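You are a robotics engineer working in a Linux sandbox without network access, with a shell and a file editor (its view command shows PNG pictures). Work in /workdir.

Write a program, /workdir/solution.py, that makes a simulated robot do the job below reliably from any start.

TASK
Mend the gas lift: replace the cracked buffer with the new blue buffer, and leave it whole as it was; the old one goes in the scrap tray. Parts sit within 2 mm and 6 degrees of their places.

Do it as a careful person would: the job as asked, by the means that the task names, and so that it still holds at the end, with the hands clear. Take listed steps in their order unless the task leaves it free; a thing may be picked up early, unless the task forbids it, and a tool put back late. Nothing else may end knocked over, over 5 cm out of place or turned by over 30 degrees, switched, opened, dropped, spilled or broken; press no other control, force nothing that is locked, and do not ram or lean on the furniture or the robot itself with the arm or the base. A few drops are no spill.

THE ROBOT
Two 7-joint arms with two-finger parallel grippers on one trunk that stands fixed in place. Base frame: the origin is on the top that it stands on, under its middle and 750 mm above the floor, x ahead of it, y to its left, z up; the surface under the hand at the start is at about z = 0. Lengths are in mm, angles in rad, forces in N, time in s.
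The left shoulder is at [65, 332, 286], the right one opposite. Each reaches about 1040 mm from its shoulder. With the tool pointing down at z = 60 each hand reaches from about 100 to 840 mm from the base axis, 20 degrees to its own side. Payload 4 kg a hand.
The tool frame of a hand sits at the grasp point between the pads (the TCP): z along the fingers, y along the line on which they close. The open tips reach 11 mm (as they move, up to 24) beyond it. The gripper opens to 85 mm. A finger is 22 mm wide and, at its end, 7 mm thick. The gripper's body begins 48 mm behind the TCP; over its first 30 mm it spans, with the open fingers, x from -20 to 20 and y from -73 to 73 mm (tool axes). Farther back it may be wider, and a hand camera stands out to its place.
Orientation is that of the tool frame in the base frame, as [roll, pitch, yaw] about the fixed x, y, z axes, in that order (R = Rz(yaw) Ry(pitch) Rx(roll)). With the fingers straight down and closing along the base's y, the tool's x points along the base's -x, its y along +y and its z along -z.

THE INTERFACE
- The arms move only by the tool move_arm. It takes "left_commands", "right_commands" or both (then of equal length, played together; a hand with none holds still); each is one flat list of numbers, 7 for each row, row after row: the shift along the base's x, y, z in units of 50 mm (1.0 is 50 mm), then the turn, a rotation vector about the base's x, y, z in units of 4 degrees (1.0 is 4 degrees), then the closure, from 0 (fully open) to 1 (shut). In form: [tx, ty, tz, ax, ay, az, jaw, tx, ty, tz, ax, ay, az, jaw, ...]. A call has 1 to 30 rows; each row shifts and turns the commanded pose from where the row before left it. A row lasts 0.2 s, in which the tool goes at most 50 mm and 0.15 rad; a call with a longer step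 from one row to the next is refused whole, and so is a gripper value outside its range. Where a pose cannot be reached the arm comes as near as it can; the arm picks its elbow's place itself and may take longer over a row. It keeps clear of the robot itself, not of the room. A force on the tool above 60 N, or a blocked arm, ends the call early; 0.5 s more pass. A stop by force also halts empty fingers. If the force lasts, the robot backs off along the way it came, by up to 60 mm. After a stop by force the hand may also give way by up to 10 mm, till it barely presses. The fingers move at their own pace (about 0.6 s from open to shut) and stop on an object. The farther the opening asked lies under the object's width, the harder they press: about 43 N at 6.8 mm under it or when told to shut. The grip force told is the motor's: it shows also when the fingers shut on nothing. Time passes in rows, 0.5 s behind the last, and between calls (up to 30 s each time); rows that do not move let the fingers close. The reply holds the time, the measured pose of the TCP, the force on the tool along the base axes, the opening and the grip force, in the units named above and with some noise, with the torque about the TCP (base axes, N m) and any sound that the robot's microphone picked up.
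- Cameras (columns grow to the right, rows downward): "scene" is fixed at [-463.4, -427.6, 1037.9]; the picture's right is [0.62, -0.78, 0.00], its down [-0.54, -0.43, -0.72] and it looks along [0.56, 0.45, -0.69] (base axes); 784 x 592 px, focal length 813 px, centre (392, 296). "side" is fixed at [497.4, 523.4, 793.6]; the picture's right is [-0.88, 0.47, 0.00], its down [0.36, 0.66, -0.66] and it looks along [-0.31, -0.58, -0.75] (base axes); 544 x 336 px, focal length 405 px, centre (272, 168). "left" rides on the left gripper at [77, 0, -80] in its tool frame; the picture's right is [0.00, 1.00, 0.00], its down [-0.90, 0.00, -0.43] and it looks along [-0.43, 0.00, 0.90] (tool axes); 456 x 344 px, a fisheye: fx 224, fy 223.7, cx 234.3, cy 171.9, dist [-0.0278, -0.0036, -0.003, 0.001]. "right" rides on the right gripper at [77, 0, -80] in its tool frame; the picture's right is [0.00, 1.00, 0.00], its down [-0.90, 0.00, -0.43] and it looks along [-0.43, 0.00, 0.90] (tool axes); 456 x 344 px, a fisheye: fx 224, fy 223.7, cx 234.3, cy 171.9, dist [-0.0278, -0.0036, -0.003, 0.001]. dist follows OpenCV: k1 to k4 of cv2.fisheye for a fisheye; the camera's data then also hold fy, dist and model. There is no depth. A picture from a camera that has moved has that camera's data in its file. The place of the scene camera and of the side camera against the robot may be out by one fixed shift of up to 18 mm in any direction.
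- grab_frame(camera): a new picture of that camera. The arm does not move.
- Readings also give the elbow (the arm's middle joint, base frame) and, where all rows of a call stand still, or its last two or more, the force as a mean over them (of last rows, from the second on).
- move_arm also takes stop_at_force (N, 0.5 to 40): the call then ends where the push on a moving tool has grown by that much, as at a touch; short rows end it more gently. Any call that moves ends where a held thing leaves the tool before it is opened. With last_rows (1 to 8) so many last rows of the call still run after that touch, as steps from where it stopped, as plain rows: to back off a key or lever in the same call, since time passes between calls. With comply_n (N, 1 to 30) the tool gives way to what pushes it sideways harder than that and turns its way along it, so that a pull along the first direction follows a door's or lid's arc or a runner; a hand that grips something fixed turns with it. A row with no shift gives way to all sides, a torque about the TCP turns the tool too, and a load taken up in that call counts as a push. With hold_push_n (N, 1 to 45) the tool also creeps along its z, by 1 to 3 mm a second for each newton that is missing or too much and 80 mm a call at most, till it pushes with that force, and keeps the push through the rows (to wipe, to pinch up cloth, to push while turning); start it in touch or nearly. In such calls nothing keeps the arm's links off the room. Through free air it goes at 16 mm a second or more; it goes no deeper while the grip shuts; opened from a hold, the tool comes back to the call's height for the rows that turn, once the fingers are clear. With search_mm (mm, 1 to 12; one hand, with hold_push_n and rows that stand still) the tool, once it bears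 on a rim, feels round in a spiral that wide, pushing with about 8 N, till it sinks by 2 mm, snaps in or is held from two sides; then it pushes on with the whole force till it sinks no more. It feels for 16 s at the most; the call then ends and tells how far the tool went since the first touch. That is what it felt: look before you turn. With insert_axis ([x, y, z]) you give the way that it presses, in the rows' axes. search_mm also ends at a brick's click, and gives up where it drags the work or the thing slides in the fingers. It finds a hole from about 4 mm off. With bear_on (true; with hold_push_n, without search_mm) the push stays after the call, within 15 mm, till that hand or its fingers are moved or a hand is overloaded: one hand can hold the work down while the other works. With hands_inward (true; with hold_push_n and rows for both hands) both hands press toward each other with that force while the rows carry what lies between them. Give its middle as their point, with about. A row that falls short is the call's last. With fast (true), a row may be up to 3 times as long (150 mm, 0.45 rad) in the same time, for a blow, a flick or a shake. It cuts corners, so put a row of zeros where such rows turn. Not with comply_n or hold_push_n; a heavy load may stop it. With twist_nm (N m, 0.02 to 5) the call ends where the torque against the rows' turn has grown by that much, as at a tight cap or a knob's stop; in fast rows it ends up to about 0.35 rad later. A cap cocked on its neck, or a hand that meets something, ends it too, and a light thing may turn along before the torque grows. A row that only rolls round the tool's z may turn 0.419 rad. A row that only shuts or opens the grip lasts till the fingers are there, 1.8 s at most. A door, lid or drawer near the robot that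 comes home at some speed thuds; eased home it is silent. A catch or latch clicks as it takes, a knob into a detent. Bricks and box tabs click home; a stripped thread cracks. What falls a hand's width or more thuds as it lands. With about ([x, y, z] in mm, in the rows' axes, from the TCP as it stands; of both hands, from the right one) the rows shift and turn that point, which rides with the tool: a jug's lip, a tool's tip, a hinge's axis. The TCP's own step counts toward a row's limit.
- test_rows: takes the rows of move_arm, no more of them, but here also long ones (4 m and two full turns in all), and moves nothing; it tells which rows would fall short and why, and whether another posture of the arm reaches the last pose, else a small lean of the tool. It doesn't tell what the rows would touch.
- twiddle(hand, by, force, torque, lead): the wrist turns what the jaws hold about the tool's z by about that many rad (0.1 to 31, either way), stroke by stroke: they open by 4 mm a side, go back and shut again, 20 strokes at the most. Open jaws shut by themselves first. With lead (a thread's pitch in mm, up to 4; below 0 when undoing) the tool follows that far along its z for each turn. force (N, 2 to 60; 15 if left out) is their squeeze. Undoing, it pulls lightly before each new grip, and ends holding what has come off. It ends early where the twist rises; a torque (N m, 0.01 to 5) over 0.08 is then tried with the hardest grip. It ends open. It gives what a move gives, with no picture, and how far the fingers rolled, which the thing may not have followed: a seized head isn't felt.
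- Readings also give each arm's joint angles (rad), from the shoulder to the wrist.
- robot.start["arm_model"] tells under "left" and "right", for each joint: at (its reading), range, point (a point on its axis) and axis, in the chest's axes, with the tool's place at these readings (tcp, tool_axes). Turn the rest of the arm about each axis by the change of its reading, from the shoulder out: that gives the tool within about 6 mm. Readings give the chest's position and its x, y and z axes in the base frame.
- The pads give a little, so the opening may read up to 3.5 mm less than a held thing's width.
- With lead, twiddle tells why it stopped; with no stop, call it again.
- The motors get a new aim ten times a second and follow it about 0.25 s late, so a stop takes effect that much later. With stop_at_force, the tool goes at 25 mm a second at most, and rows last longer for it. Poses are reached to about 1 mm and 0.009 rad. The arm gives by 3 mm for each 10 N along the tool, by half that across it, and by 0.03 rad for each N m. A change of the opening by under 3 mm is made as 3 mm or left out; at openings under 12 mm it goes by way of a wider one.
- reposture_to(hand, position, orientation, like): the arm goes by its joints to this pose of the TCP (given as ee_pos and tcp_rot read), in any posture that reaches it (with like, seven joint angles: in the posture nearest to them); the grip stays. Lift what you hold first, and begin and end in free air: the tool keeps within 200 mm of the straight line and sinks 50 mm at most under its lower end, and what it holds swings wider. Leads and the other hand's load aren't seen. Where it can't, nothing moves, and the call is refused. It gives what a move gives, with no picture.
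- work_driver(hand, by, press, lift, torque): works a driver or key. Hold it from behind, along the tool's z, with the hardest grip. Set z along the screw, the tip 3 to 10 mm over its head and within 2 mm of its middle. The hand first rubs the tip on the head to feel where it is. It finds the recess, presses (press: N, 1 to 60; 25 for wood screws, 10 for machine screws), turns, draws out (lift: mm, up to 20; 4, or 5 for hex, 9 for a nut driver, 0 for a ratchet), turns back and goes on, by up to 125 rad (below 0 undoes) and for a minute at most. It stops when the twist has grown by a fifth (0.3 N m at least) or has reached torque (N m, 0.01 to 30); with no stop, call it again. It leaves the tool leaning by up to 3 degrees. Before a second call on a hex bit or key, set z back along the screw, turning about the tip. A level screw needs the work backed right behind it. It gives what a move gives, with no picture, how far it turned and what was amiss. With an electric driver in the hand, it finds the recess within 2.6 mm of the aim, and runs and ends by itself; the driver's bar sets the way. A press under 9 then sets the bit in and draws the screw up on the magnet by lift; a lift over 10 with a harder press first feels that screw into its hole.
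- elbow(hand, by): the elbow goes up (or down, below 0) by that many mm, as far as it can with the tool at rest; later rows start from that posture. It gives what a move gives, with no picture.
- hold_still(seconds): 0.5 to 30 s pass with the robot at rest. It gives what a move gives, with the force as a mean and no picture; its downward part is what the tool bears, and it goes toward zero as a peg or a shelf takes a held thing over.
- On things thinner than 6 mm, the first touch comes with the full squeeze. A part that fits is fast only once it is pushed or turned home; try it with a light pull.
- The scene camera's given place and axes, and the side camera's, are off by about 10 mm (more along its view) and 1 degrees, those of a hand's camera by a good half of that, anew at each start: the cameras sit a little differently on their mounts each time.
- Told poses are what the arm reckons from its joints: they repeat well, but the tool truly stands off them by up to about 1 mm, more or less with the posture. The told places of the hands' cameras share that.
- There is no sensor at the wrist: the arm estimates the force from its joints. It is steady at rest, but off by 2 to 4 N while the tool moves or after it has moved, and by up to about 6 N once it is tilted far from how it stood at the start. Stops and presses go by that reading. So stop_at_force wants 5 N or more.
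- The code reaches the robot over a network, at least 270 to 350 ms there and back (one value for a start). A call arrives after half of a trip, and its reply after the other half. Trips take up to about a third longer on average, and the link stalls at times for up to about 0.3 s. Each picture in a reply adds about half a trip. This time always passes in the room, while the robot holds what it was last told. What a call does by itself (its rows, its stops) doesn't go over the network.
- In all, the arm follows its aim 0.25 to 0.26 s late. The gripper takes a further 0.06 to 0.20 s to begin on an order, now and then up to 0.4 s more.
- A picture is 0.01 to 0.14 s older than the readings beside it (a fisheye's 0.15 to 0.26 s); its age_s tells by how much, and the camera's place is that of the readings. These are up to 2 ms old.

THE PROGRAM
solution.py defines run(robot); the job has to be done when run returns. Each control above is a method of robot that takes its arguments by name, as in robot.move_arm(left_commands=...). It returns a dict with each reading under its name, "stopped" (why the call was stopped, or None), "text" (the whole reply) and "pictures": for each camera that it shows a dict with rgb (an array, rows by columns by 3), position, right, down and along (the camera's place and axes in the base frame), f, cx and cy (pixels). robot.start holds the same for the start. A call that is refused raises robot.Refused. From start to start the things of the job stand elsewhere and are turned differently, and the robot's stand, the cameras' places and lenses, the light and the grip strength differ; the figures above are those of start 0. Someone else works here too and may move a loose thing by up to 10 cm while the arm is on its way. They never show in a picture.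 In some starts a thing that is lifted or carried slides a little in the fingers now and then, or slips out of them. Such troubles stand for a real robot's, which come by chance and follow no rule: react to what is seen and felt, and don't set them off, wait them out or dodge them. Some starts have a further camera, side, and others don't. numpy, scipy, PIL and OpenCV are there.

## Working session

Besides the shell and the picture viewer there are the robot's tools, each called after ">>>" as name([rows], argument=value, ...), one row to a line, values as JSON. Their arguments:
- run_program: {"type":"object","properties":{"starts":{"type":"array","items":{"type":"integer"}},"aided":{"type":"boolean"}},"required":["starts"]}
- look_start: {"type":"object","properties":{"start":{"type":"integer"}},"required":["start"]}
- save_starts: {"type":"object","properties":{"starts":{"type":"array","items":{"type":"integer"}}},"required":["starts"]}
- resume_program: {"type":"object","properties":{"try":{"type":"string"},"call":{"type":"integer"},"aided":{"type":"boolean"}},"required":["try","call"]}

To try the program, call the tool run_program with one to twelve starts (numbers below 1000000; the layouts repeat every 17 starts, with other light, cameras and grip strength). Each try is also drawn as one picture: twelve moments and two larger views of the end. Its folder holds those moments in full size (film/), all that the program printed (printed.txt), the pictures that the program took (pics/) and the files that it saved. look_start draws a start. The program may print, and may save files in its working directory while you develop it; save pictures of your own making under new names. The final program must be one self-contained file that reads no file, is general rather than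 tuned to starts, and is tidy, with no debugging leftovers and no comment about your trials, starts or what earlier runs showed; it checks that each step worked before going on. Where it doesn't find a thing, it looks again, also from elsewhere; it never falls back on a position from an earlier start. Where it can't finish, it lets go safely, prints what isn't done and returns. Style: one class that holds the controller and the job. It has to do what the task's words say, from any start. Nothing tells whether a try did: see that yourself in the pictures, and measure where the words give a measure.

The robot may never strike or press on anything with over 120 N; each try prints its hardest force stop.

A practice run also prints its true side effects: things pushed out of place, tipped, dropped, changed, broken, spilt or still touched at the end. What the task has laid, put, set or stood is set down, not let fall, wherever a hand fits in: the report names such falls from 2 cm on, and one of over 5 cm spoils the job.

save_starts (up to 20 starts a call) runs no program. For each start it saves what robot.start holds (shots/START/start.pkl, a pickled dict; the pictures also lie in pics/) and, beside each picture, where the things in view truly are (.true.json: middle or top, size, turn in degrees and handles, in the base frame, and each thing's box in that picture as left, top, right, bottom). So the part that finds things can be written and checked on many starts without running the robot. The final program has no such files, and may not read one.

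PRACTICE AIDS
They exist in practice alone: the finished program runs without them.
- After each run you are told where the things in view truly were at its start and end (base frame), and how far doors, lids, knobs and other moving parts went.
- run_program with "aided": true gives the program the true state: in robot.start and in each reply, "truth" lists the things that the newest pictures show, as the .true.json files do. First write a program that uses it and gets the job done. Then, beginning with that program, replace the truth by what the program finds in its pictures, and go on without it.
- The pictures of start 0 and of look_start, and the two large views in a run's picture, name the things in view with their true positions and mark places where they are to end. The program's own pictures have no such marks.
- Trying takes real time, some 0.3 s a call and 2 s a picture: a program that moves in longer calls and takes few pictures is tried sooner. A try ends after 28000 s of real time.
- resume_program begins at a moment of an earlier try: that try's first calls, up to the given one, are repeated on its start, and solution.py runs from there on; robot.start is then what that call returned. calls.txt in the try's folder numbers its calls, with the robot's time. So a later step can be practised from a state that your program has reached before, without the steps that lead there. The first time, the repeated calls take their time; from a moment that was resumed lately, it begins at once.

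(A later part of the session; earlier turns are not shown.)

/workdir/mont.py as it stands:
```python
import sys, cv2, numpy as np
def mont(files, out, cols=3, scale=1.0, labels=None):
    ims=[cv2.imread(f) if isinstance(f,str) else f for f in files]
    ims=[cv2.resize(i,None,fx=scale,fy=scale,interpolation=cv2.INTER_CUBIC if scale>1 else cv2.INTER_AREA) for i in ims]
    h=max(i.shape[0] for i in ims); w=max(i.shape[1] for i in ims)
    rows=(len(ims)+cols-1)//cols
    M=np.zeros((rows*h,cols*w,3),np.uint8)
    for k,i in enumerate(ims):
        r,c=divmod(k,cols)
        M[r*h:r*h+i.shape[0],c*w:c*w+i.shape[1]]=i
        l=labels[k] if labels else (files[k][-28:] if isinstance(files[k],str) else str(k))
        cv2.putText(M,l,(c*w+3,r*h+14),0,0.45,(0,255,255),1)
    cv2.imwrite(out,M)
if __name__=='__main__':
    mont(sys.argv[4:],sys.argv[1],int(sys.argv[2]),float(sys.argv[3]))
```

View /workdir/v/a.png

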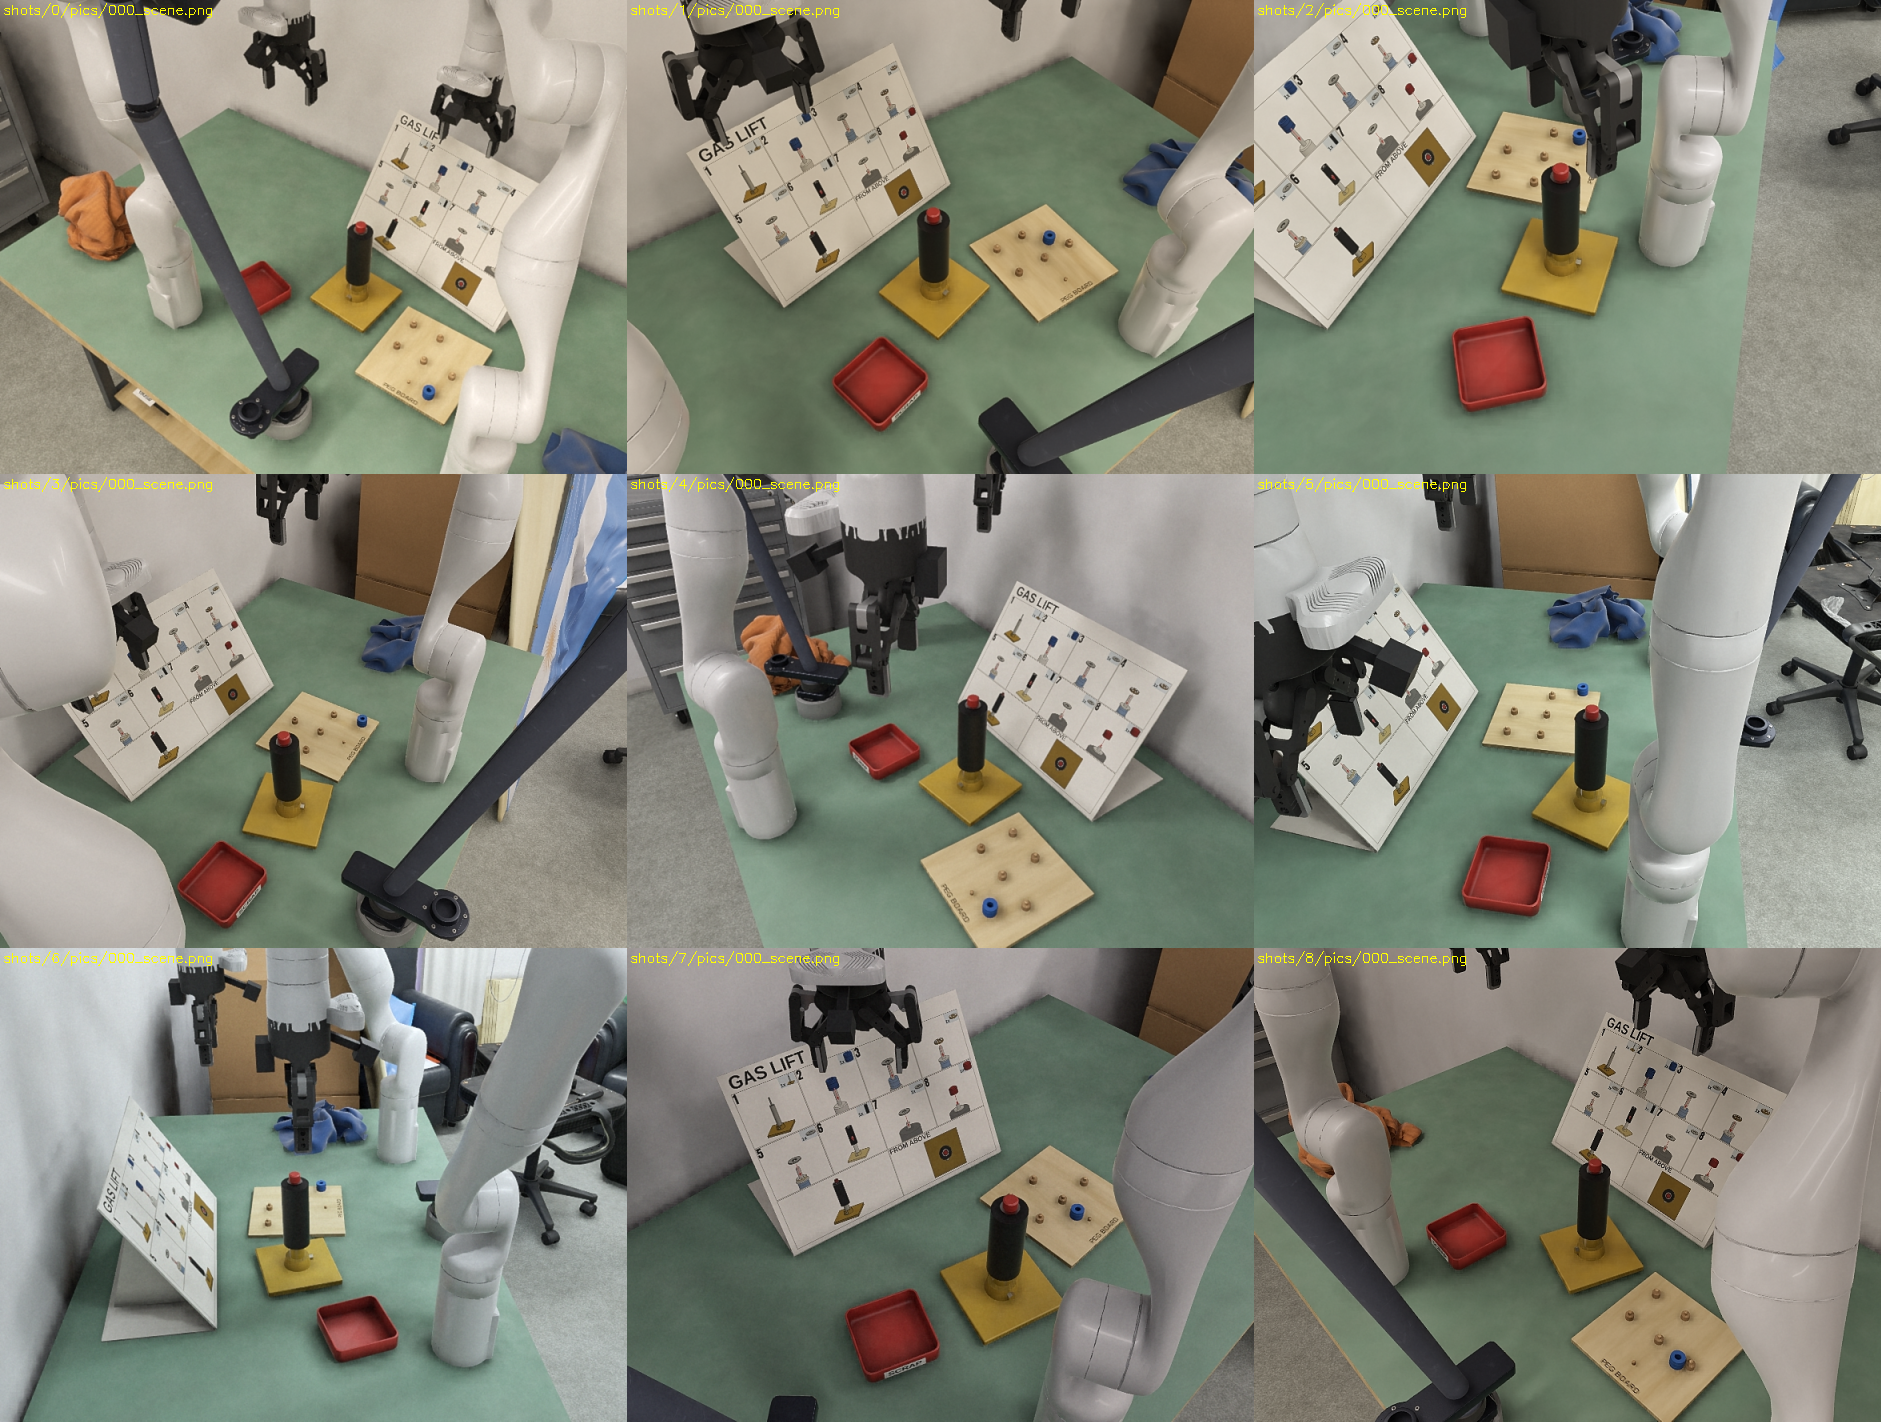

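View /workdir/v/b.png

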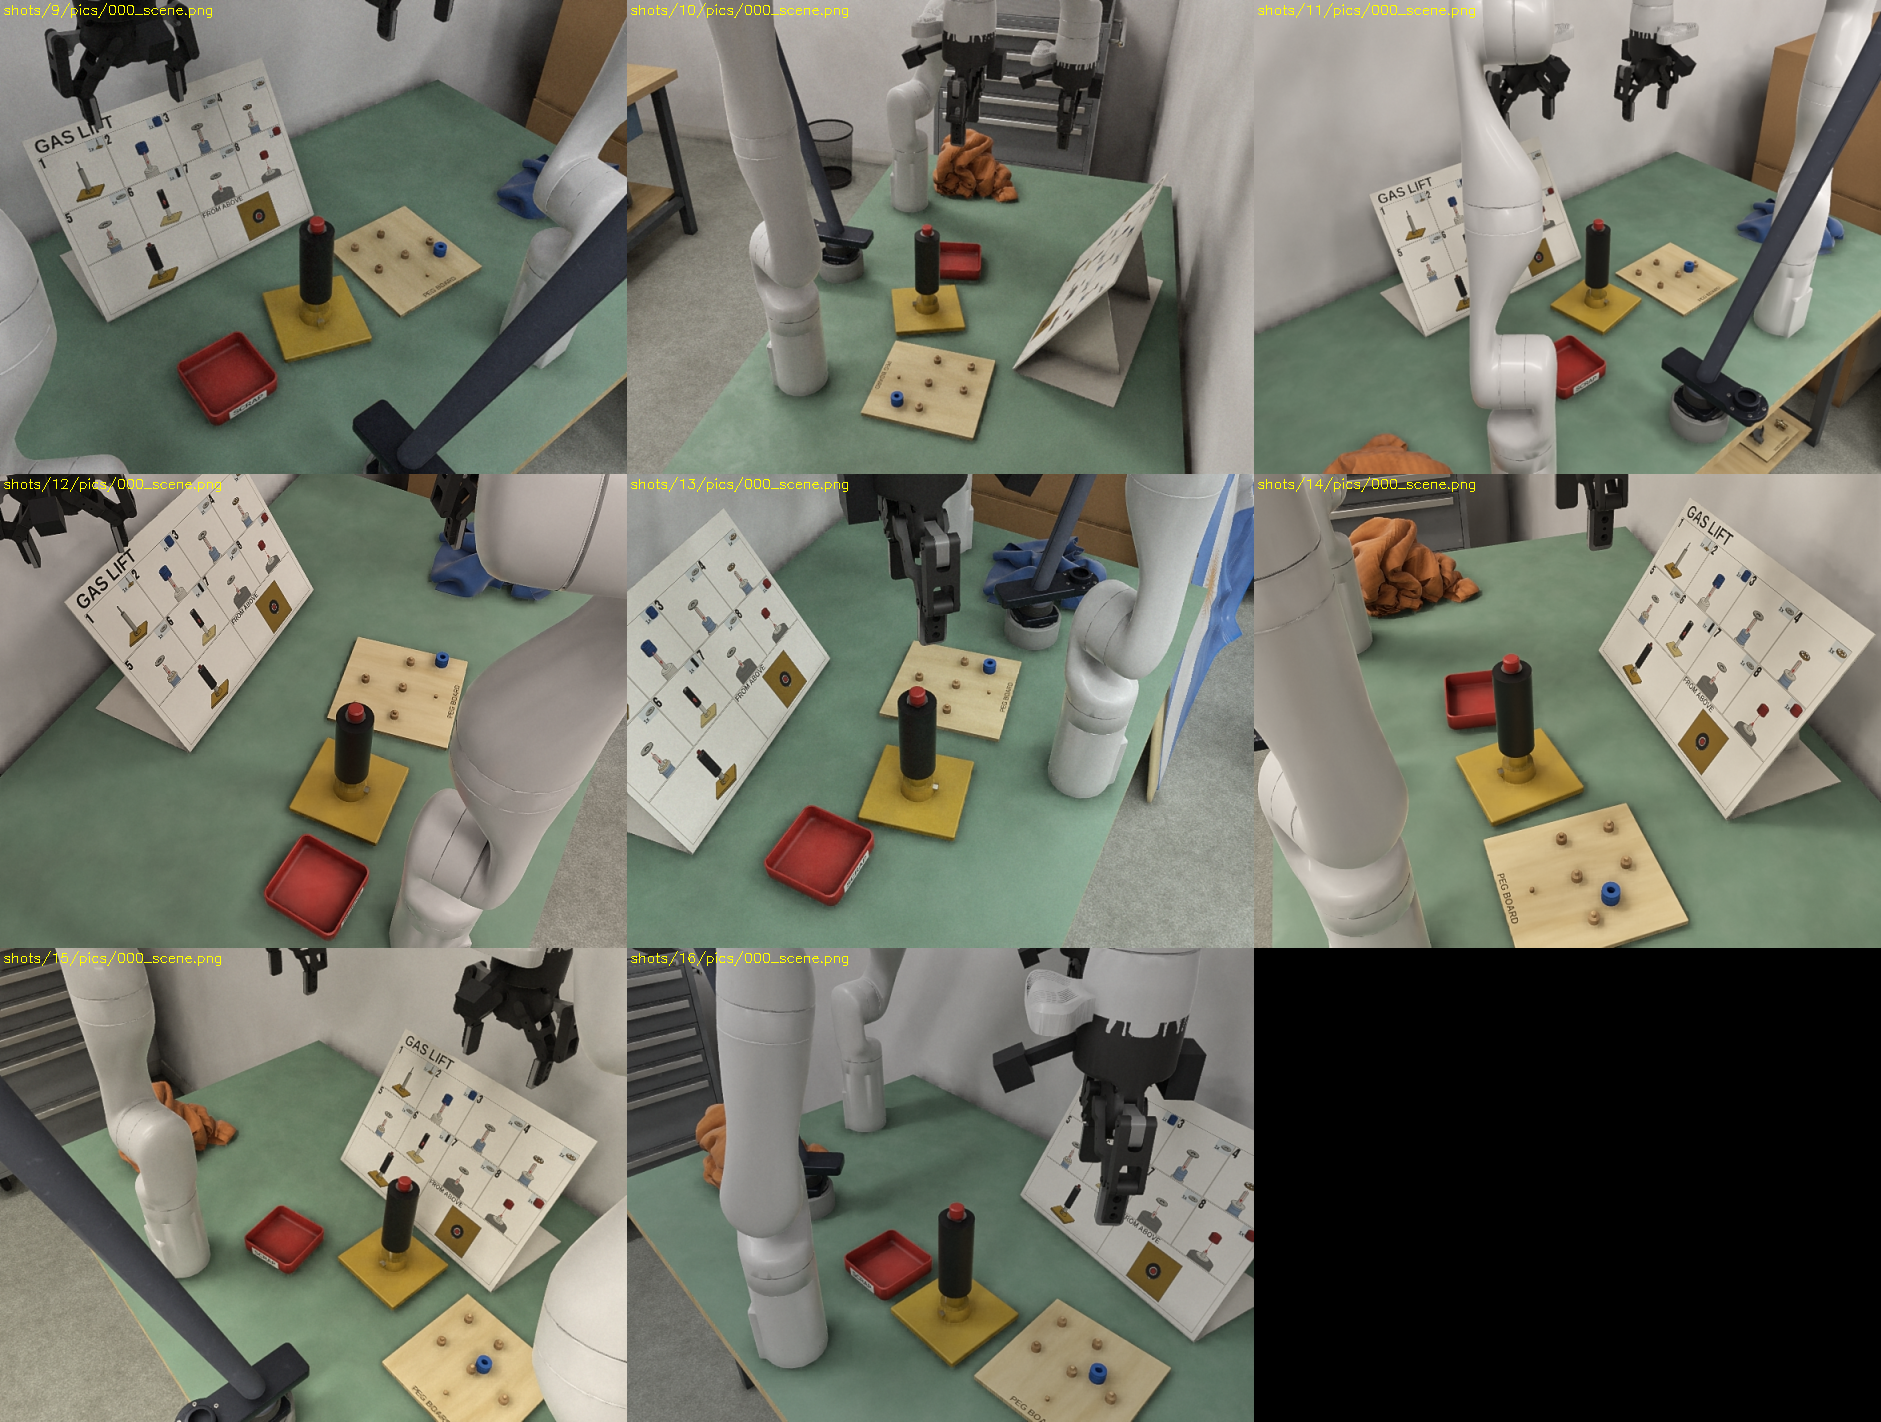

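View /workdir/v/c.png

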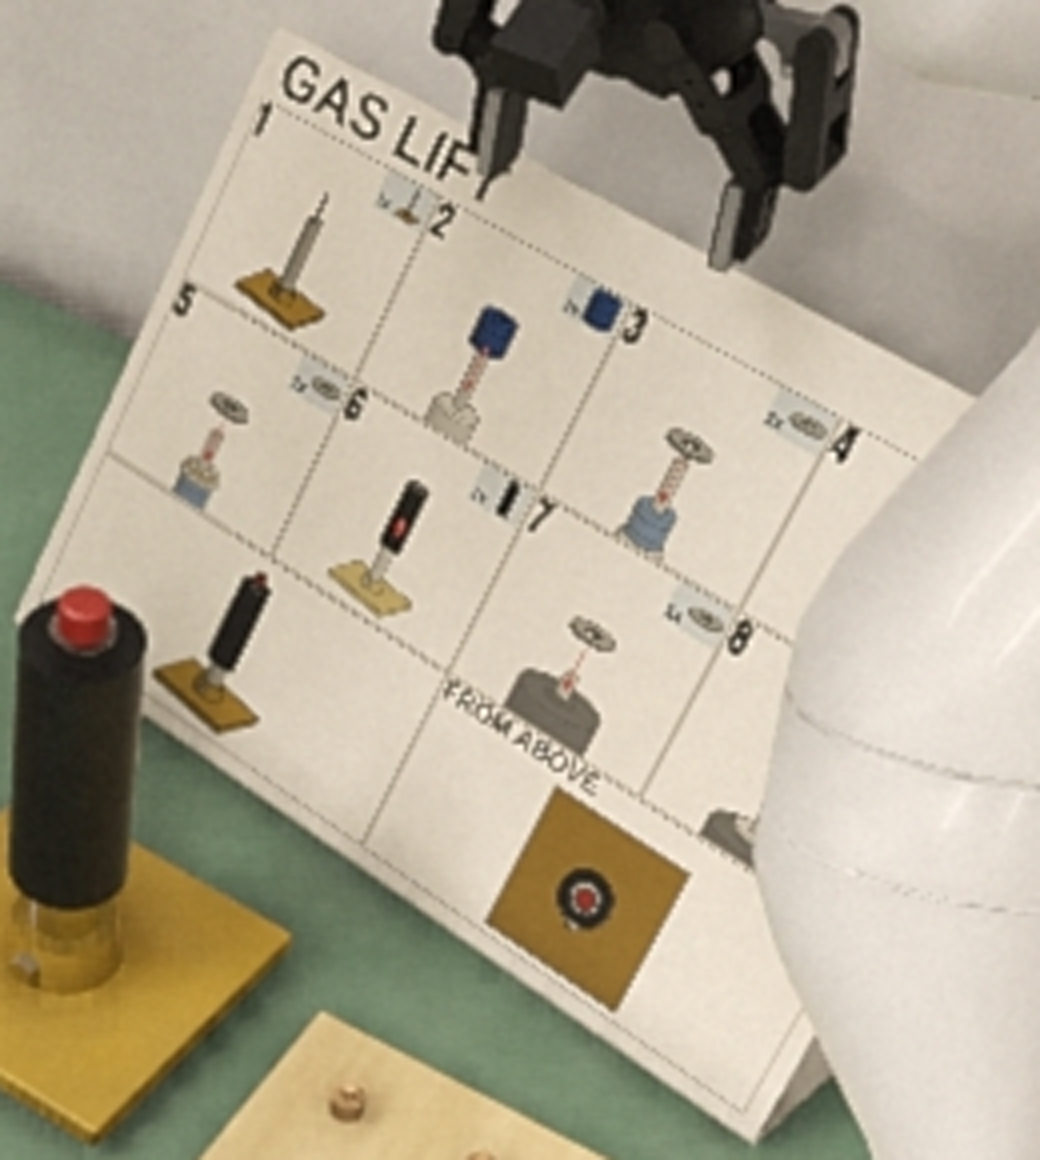

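```bash
cd /workdir; python3 -c "
import cv2,numpy as np
i=cv2.imread('shots/9/pics/000_scene.png')
src=np.float32([[28,178],[328,74],[398,272],[135,402]])
H=cv2.getPerspectiveTransform(src,np.float32([[0,0],[1400,0],[1400,1000],[0,1000]]))
cv2.imwrite('v/c.png',cv2.warpPerspective(i,H,(1400,1000),flags=cv2.INTER_CUBIC))
i=cv2.imread('shots/14/pics/000_scene.png')[200:592,220:560]
cv2.imwrite('v/d.png',cv2.resize(i,None,fx=3.5,fy=3.5,interpolation=cv2.INTER_CUBIC))
"
```

```text
(no output)
```

View /workdir/v/c.png

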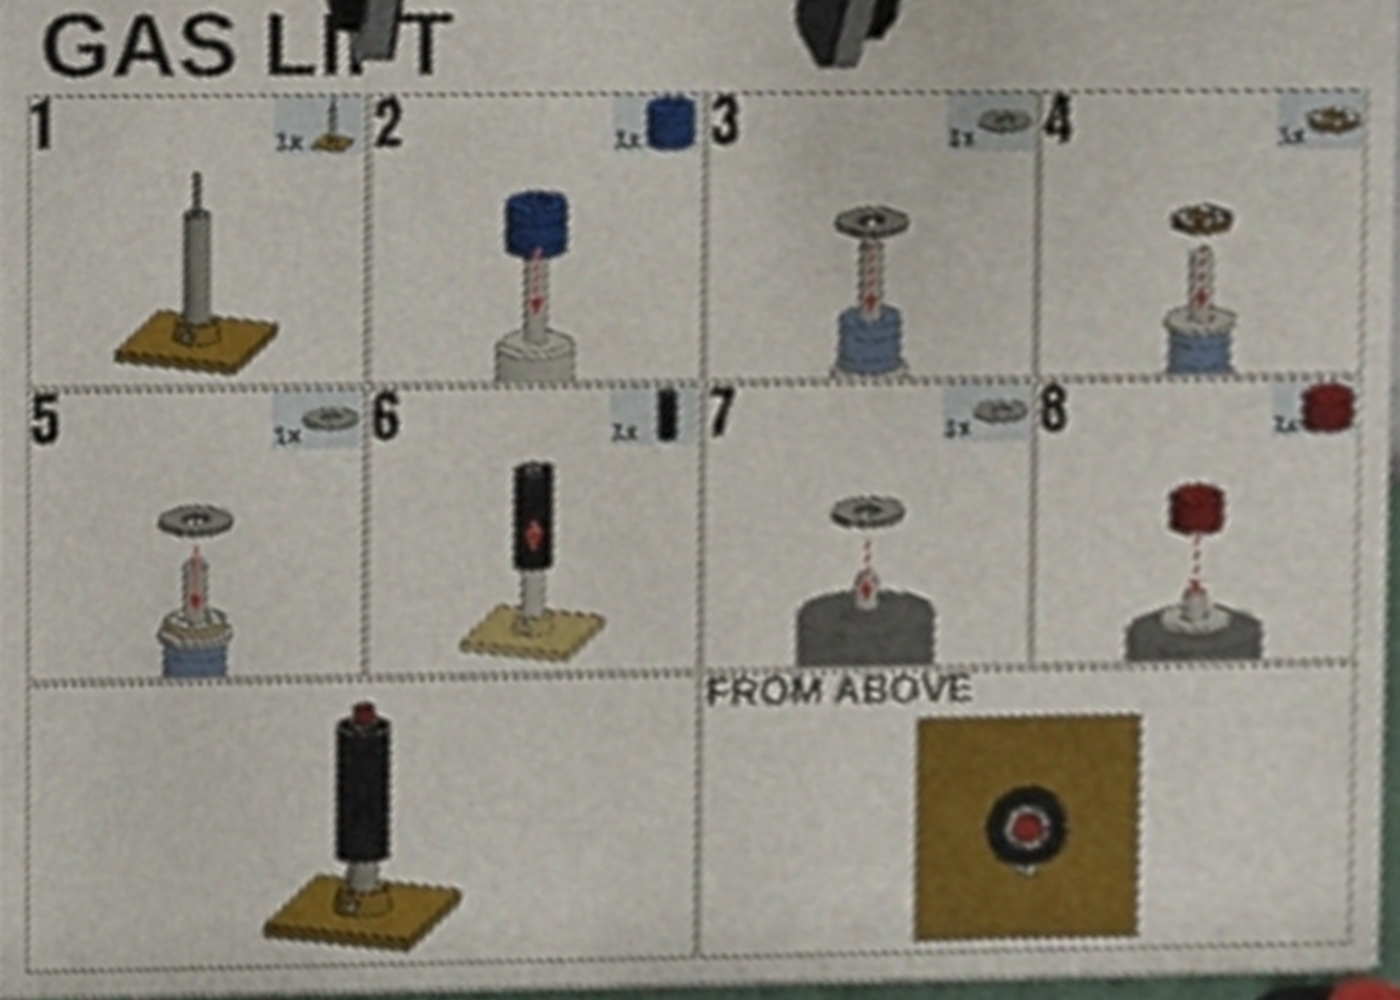

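View /workdir/v/d.png

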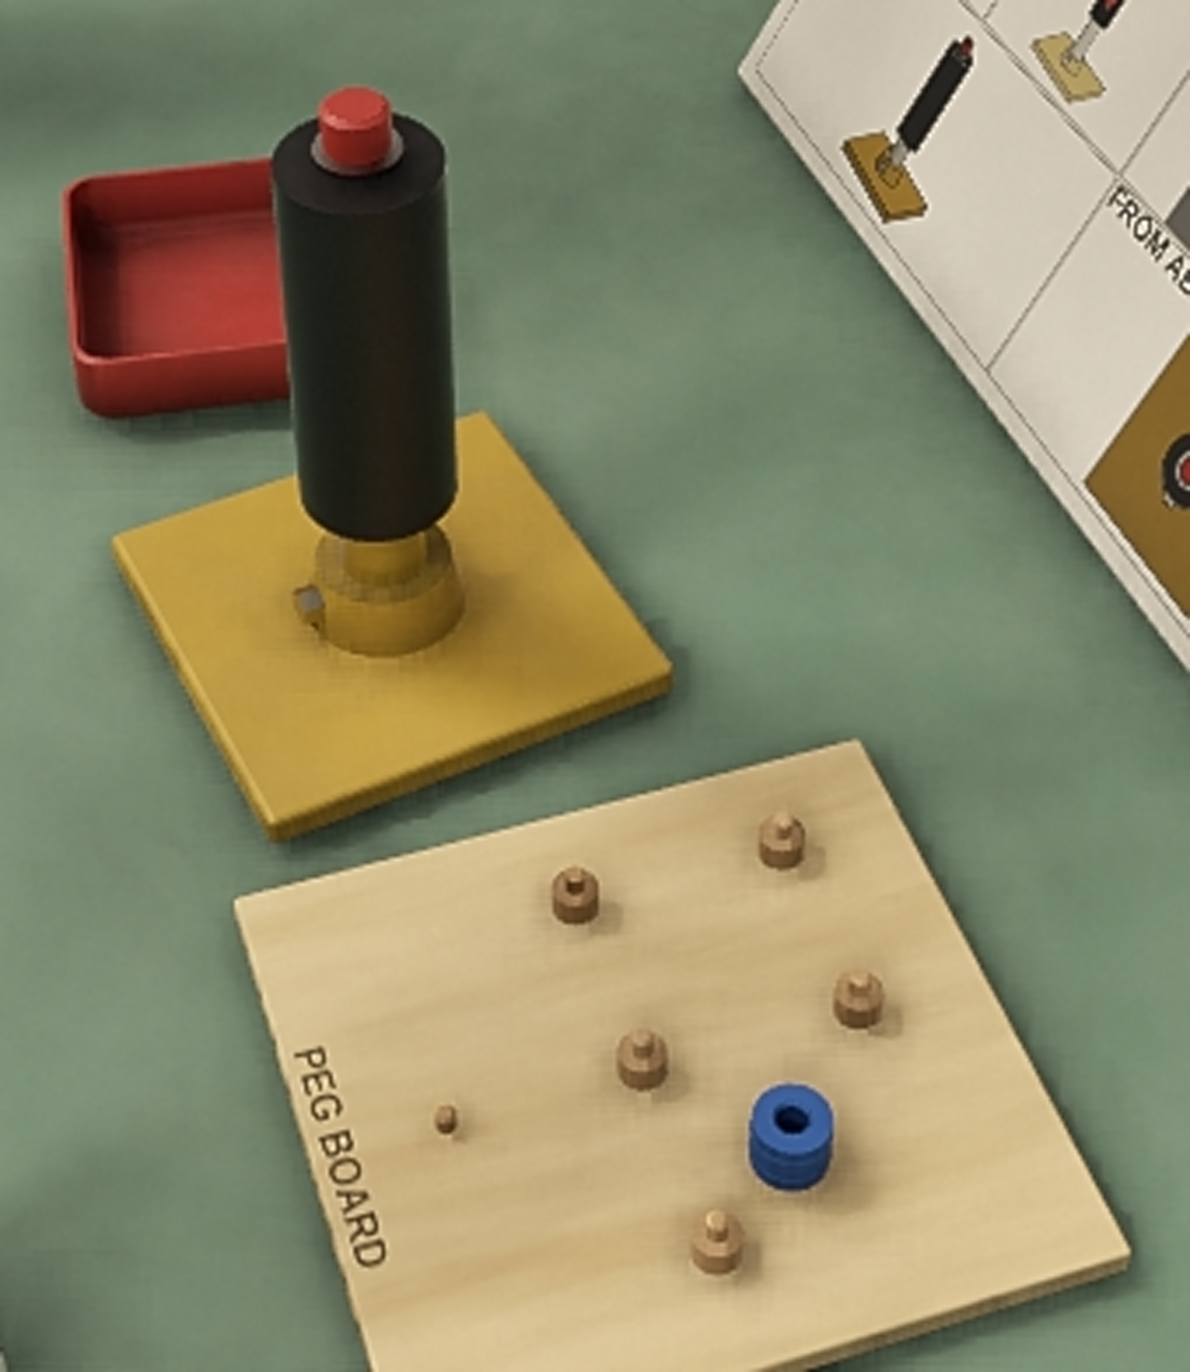

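```bash
cd /workdir; cat > lib0.py <<'E'
import numpy as np, cv2, json, pickle, os, time
from scipy.spatial.transform import Rotation as Rot
np.set_printoptions(precision=2, suppress=True, linewidth=200)
def down(yaw):
    return Rot.from_euler('z', yaw).as_matrix() @ np.diag([-1.,1,-1])
class Dev:
    def __init__(s, robot):
        s.r=robot; s.last=robot.start; s.jaw={'left':0.,'right':0.}; s.truth={}; s.n=0
        s.note(robot.start)
        for h in s.jaw:
            if s.last[h+'_width']<80: s.jaw[h]=1-s.last[h+'_width']/85
    def note(s,r):
        s.last=r
        t=r.get('truth')
        if t:
            if isinstance(t,dict): t=t.get('things',t)
            for x in t: s.truth[x['name']]=x
        return r
    def pose(s,h):
        return np.array(s.last[h+'_ee_pos'],float), Rot.from_euler('xyz',s.last[h+'_tcp_rot']).as_matrix()
    def show(s,h,tag=''):
        r=s.last
        print(tag,h,'t',r['time_s'],r[h+'_ee_pos'],r[h+'_tcp_rot'],'F',r[h+'_force'],'w',r[h+'_width'],r[h+'_finger_force'],'stop',r['stopped'],list(r.get('pictures',{})))
    def rows(s,h,rows,**k):
        r=s.note(s.r.move_arm(**{h+'_commands':[float(v) for x in rows for v in x]},**k)); return r
    def go(s,h,p,R=None,step=40,jaw=None,tail=0,**k):
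        p0,R0=s.pose(h)
        if jaw is not None: s.jaw[h]=jaw
        d=np.array(p,float)-p0
        w=np.zeros(3) if R is None else Rot.from_matrix(R@R0.T).as_rotvec()
        n=int(max(1,np.ceil(np.linalg.norm(d)/step),np.ceil(np.linalg.norm(w)/0.14)))
        rows=[[*(d/n/50),*(np.degrees(w)/n/4),s.jaw[h]]]*n+[[0]*6+[s.jaw[h]]]*tail
        while rows:
            r=s.rows(h,rows[:30],**k); rows=rows[30:]
            if r['stopped']: break
        s.show(h,'go'); return r
    def grip(s,h,j):
        s.jaw[h]=j; r=s.rows(h,[[0]*6+[j]]); s.show(h,'grip'); return r
    def snap(s,cam,tag):
        r=s.note(s.r.grab_frame(camera=cam)); p=r['pictures'][cam]
        pickle.dump({k:v for k,v in r.items()},open(f'{tag}.pkl','wb'))
        cv2.imwrite(f'{tag}.png',p['rgb'][...,::-1]); return p
E
cat > e1.py <<'E'
def run(robot):
    d=Dev(robot); h='right'
    print(os.getcwd(), dir(robot))
    print(robot.start.get('truth'))
    c=np.array(d.truth['retaining cap']['centre'])
    r=d.go(h,[c[0],c[1]-100,370],down(0)); print(r['text']); print(r.keys())
    r=d.go('left',[250,400,444])
    d.go(h,[c[0],c[1],300],down(0))
    d.snap(h,'a0')
    d.go(h,[c[0],c[1],240],down(0))
    d.snap(h,'a1')
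    d.go(h,[c[0],c[1],240],down(0))
    for j in (0.3,0.5,0.65,0.75,1.0):
        d.grip(h,j); d.snap(h,'j%d'%(j*100))
    d.grip(h,0)
    d.go(h,[c[0],c[1],300],down(0))
    b=np.array(d.truth['peg board']['centre'])
    d.go(h,[b[0],b[1],300],down(0))
    d.go(h,[b[0],b[1],120],down(0)); d.snap(h,'b0')
    d.go(h,[b[0],b[1],55],down(0)); d.snap(h,'b1')
    d.go(h,[b[0],b[1],300],down(0))
    print(d.last['text'])
E
cat lib0.py e1.py > solution.py
```

```text
(no output)
```

>>> run_program(starts=[0], aided=true)

```text
start 0: the program crashed; ended at 6 s after 4 calls; force stops 0; side effects: none; picture: runs/002_start0/film.png
truly, at the start (base frame, mm): gas lift stand middle [309.0, 57.0, 105.0], turned -92.0 degrees; blue buffer middle [189.0, -187.0, 18.0], turned 158.0 degrees; outer tube middle [309.0, 57.0, 130.0], turned -92.0 degrees; thrust washer middle [309.0, 57.0, 197.0], turned -92.0 degrees; retaining cap middle [309.0, 57.0, 206.0], turned -92.0 degrees; scrap top [188.0, 229.0, 4.0], turned -104.0 degrees; gas lift leaflet middle [530.0, -26.0, 133.0], turned -100.0 degrees; peg board middle [253.0, -142.0, 13.0], turned -89.0 degrees
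truly, at the end (base frame, mm): gas lift stand middle [309.0, 57.0, 105.0], turned -92.0 degrees; blue buffer middle [189.0, -187.0, 18.0], turned 158.0 degrees; outer tube middle [309.0, 57.0, 130.0], turned -92.0 degrees; thrust washer middle [309.0, 57.0, 197.0], turned -92.0 degrees; retaining cap middle [309.0, 57.0, 206.0], turned -92.0 degrees; scrap top [188.0, 229.0, 4.0], turned -104.0 degrees; gas lift leaflet middle [530.0, -26.0, 133.0], turned -100.0 degrees; scrap tray middle [188.0, 229.0, 15.0], turned -104.0 degrees; peg board middle [253.0, -142.0, 13.0], turned -89.0 degrees
.0]}, {'name': 'scrap', 'top': [188.0, 229.0, 4.0], 'size': [104.0, 104.0], 'yaw': -104.0}, {'name': 'gas lift leaflet', 'centre': [530.0, -26.0, 133.0], 'size': [420.0, 193.0, 265.0], 'yaw': -100.0, 'tilt': 0, 'foot_top_z': [0.0, 265.0]}, {'name': 'peg board', 'centre': [253.0, -142.0, 13.0], 'size': [190.0, 200.0, 25.0], 'yaw': -89.0, 'tilt': 0, 'foot_top_z': [0.0, 25.0]}]
go right t 1.5 [308.1, -42.9, 370.2] [3.142, 0.004, 3.14] F [3.5, -0.5, -2.3] w 85.2 0.2 stop None []
time_s: 1.5
left_ee_pos: [305.6, 220.6, 444.2]
left_tcp_rot: [-3.14, 0.002, -3.142]
left_force: [0.0, 0.0, 0.0]
left_wrist_torque: [0.0, 0.0, 0.0]
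left_width: 85.2
left_finger_force: 0.1
left_joint angles: [1.285, -0.166, 0.702, 1.532, 0.106, 1.733, 2.569]
left_elbow: [48.1, 394.9, 701.8]
right_ee_pos: [308.1, -42.9, 370.2]
right_tcp_rot: [3.142, 0.004, 3.14]
right_force: [3.5, -0.5, -2.3]
right_wrist_torque: [0.15, 0.4, -0.06]
right_width: 85.2
right_finger_force: 0.2
right_joint angles: [0.578, 0.175, -0.34, 1.475, 0.061, 1.501, 2.222]
right_elbow: [121.9, -296.1, 701.1]
right joints allow a turn about the tool's z of: [5.411, -0.873]
chest position: [0.2, 0.1, 286.0]
chest axes: [[1.0, 0.0, 0.0], [0.0, 1.0, 0.0], [0.0, 0.0, 1.0]]
dict_keys(['stopped', 'text', 'time_s', 'left_ee_pos', 'left_tcp_rot', 'left_force', 'left_wrist_torque', 'left_width', 'left_finger_force', 'left_joint angles', 'left_elbow', 'right_ee_pos', 'right_tcp_rot', 'right_force', 'right_wrist_torque', 'right_width', 'right_finger_force', 'right_joint angles', 'right_elbow', "right joints allow a turn about the tool's z of", 'chest position', 'chest axes', 'truth', 'pictures'])
go left t 3.5 [249.7, 401.0, 444.0] [-3.137, 0.002, -3.142] F [1.6, -2.1, -0.1] w 85.2 0.0 stop None []
go right t 5.3 [308.7, 57.2, 299.5] [-3.138, -0.002, 3.14] F [3.0, -2.6, 0.2] w 85.2 0.0 stop None []
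Traceback (most recent call last):
  File "solution.py", line 52, in run
    d.go(h,[c[0],c[1],240],down(0))
    ~~~~^^^^^^^^^^^^^^^^^^^^^^^^^^^
  File "solution.py", line 27, in go
    p0,R0=s.pose(h)
          ~~~~~~^^^
  File "solution.py", line 20, in pose
    return np.array(s.last[h+'_ee_pos'],float), Rot.from_euler('xyz',s.last[h+'_tcp_rot']).as_matrix()
                    ~~~~~~^^^^^^^^^^^^^
KeyError: 'right_ee_pos'
```

```bash
cd /workdir; python3 - <<'E'
s=open('lib0.py').read()
s=s.replace("        s.last=r\n        t=","        if 'right_ee_pos' in r: s.last=r\n        t=")
s=s.replace("pickle.dump({k:v for k,v in r.items()},","pickle.dump({**s.last,**r},")
open('lib0.py','w').write(s)
E
cat lib0.py e1.py > solution.py; ls -R runs | head -40; cat runs/002_start0/calls.txt
```

```text
runs:
002_start0

runs/002_start0:
a0.pkl
a0.png
calls.txt
film
film.png
pics
printed.txt
solution.py

runs/002_start0/film:
00_0s.png
01_0s.png
02_0s.png
03_5s.png
04_5s.png
05_5s.png
06_5s.png
07_5s.png
08_5s.png
09_6s.png
10_6s.png
11_6s.png

runs/002_start0/pics:
000_left.json
000_left.png
000_right.json
000_right.png
000_scene.json
000_scene.png
000_side.json
000_side.png
005_right.json
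005_right.png
1 1.5 s move_arm
2 3.5 s move_arm
3 5.3 s move_arm
4 5.6 s grab_frame
```

>>> run_program(starts=[0], aided=true)

```text
start 0: the program ran to its end; ended at 30 s after 25 calls; force stops 0; side effects: none; picture: runs/003_start0/film.png
truly, at the start (base frame, mm): gas lift stand middle [309.0, 57.0, 105.0], turned -92.0 degrees; blue buffer middle [189.0, -187.0, 18.0], turned 158.0 degrees; outer tube middle [309.0, 57.0, 130.0], turned -92.0 degrees; thrust washer middle [309.0, 57.0, 197.0], turned -92.0 degrees; retaining cap middle [309.0, 57.0, 206.0], turned -92.0 degrees; scrap top [188.0, 229.0, 4.0], turned -104.0 degrees; gas lift leaflet middle [530.0, -26.0, 133.0], turned -100.0 degrees; peg board middle [253.0, -142.0, 13.0], turned -89.0 degrees
truly, at the end (base frame, mm): gas lift stand middle [309.0, 57.0, 105.0], turned -92.0 degrees; blue buffer middle [189.0, -187.0, 18.0], turned 158.0 degrees; outer tube middle [309.0, 57.0, 130.0], turned -92.0 degrees; thrust washer middle [309.0, 57.0, 197.0], turned -92.0 degrees; retaining cap middle [309.0, 57.0, 206.0], turned -92.0 degrees; scrap top [188.0, 229.0, 4.0], turned -104.0 degrees; peg board middle [253.0, -142.0, 13.0], turned -89.0 degrees; gas lift leaflet middle [530.0, -26.0, 133.0], turned -100.0 degrees
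'right_width', 'right_finger_force', 'right_joint angles', 'right_elbow', "right joints allow a turn about the tool's z of", 'chest position', 'chest axes', 'truth', 'pictures'])
go left t 3.5 [249.7, 401.0, 444.0] [-3.137, 0.002, -3.142] F [1.6, -2.1, -0.1] w 85.2 0.0 stop None []
go right t 5.3 [308.7, 57.2, 299.5] [-3.138, -0.002, 3.14] F [3.0, -2.6, 0.2] w 85.2 0.0 stop None []
go right t 7.0 [309.5, 57.0, 240.2] [3.138, 0.005, -3.138] F [2.0, -2.4, -1.0] w 85.2 0.0 stop None []
go right t 8.5 [309.6, 56.9, 240.5] [-3.14, -0.001, 3.136] F [0.4, -2.2, 0.1] w 85.2 0.2 stop None []
grip right t 10.0 [309.6, 56.9, 240.4] [-3.14, -0.001, 3.136] F [0.4, -2.1, 0.0] w 60.0 0.0 stop None []
grip right t 11.9 [309.6, 56.9, 240.4] [-3.14, -0.001, 3.136] F [0.5, -2.2, 0.1] w 42.0 0.0 stop None []
grip right t 13.6 [309.6, 56.9, 240.4] [-3.14, -0.001, 3.136] F [0.4, -2.1, 0.1] w 30.4 0.1 stop None []
grip right t 15.5 [309.5, 56.9, 240.4] [-3.14, -0.001, 3.136] F [0.4, -2.2, 0.1] w 21.1 0.1 stop None []
grip right t 17.2 [309.5, 56.9, 240.3] [-3.14, -0.001, 3.136] F [0.4, -2.1, 0.1] w 0.0 31.9 stop None []
grip right t 19.6 [309.5, 57.0, 240.3] [-3.14, -0.001, 3.136] F [0.4, -2.2, 0.2] w 85.2 0.0 stop None []
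go right t 20.9 [308.3, 56.5, 300.4] [3.14, 0.002, -3.136] F [1.6, 0.6, -2.9] w 85.2 0.0 stop None []
go right t 23.0 [252.9, -143.0, 298.8] [3.136, -0.002, 3.138] F [2.0, 1.3, -1.9] w 85.2 0.0 stop None []
go right t 25.0 [252.2, -141.4, 120.5] [-3.135, 0.002, -3.136] F [3.4, -2.6, -0.4] w 85.2 0.0 stop None []
go right t 26.8 [254.0, -141.5, 54.3] [-3.14, -0.005, 3.136] F [1.5, -1.1, -0.9] w 85.2 0.1 stop None []
go right t 29.6 [253.3, -142.1, 300.7] [3.138, 0.004, -3.138] F [-0.1, -1.1, -1.9] w 85.2 0.0 stop None []
time_s: 29.6
left_ee_pos: [250.3, 400.1, 444.1]
left_tcp_rot: [-3.14, 0.002, -3.142]
left_force: [1.5, -2.0, 0.0]
left_wrist_torque: [0.39, 0.26, 0.13]
left_width: 85.2
left_finger_force: 0.1
left_joint angles: [1.169, -0.543, 0.695, 1.649, 0.356, 1.902, 2.712]
left_elbow: [-17.1, 529.1, 648.3]
right_ee_pos: [253.3, -142.1, 300.7]
right_tcp_rot: [3.138, 0.004, -3.138]
right_force: [-0.1, -1.1, -1.9]
right_wrist_torque: [0.3, 0.02, -0.05]
right_width: 85.2
right_finger_force: 0.0
right_joint angles: [0.414, -0.07, -0.326, 1.944, -0.023, 1.258, 2.414]
right_elbow: [33.1, -348.0, 705.0]
right joints allow a turn about the tool's z of: [5.411, -0.524]
chest position: [0.2, 0.1, 286.0]
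chest axes: [[1.0, 0.0, 0.0], [0.0, 1.0, 0.0], [0.0, 0.0, 1.0]]
```

```bash
cd /workdir; R=runs/003_start0; python3 mont.py v/a.png 2 2 $R/{a0,a1,j65,j100,b0,b1}.png
```

```text
(no output)
```

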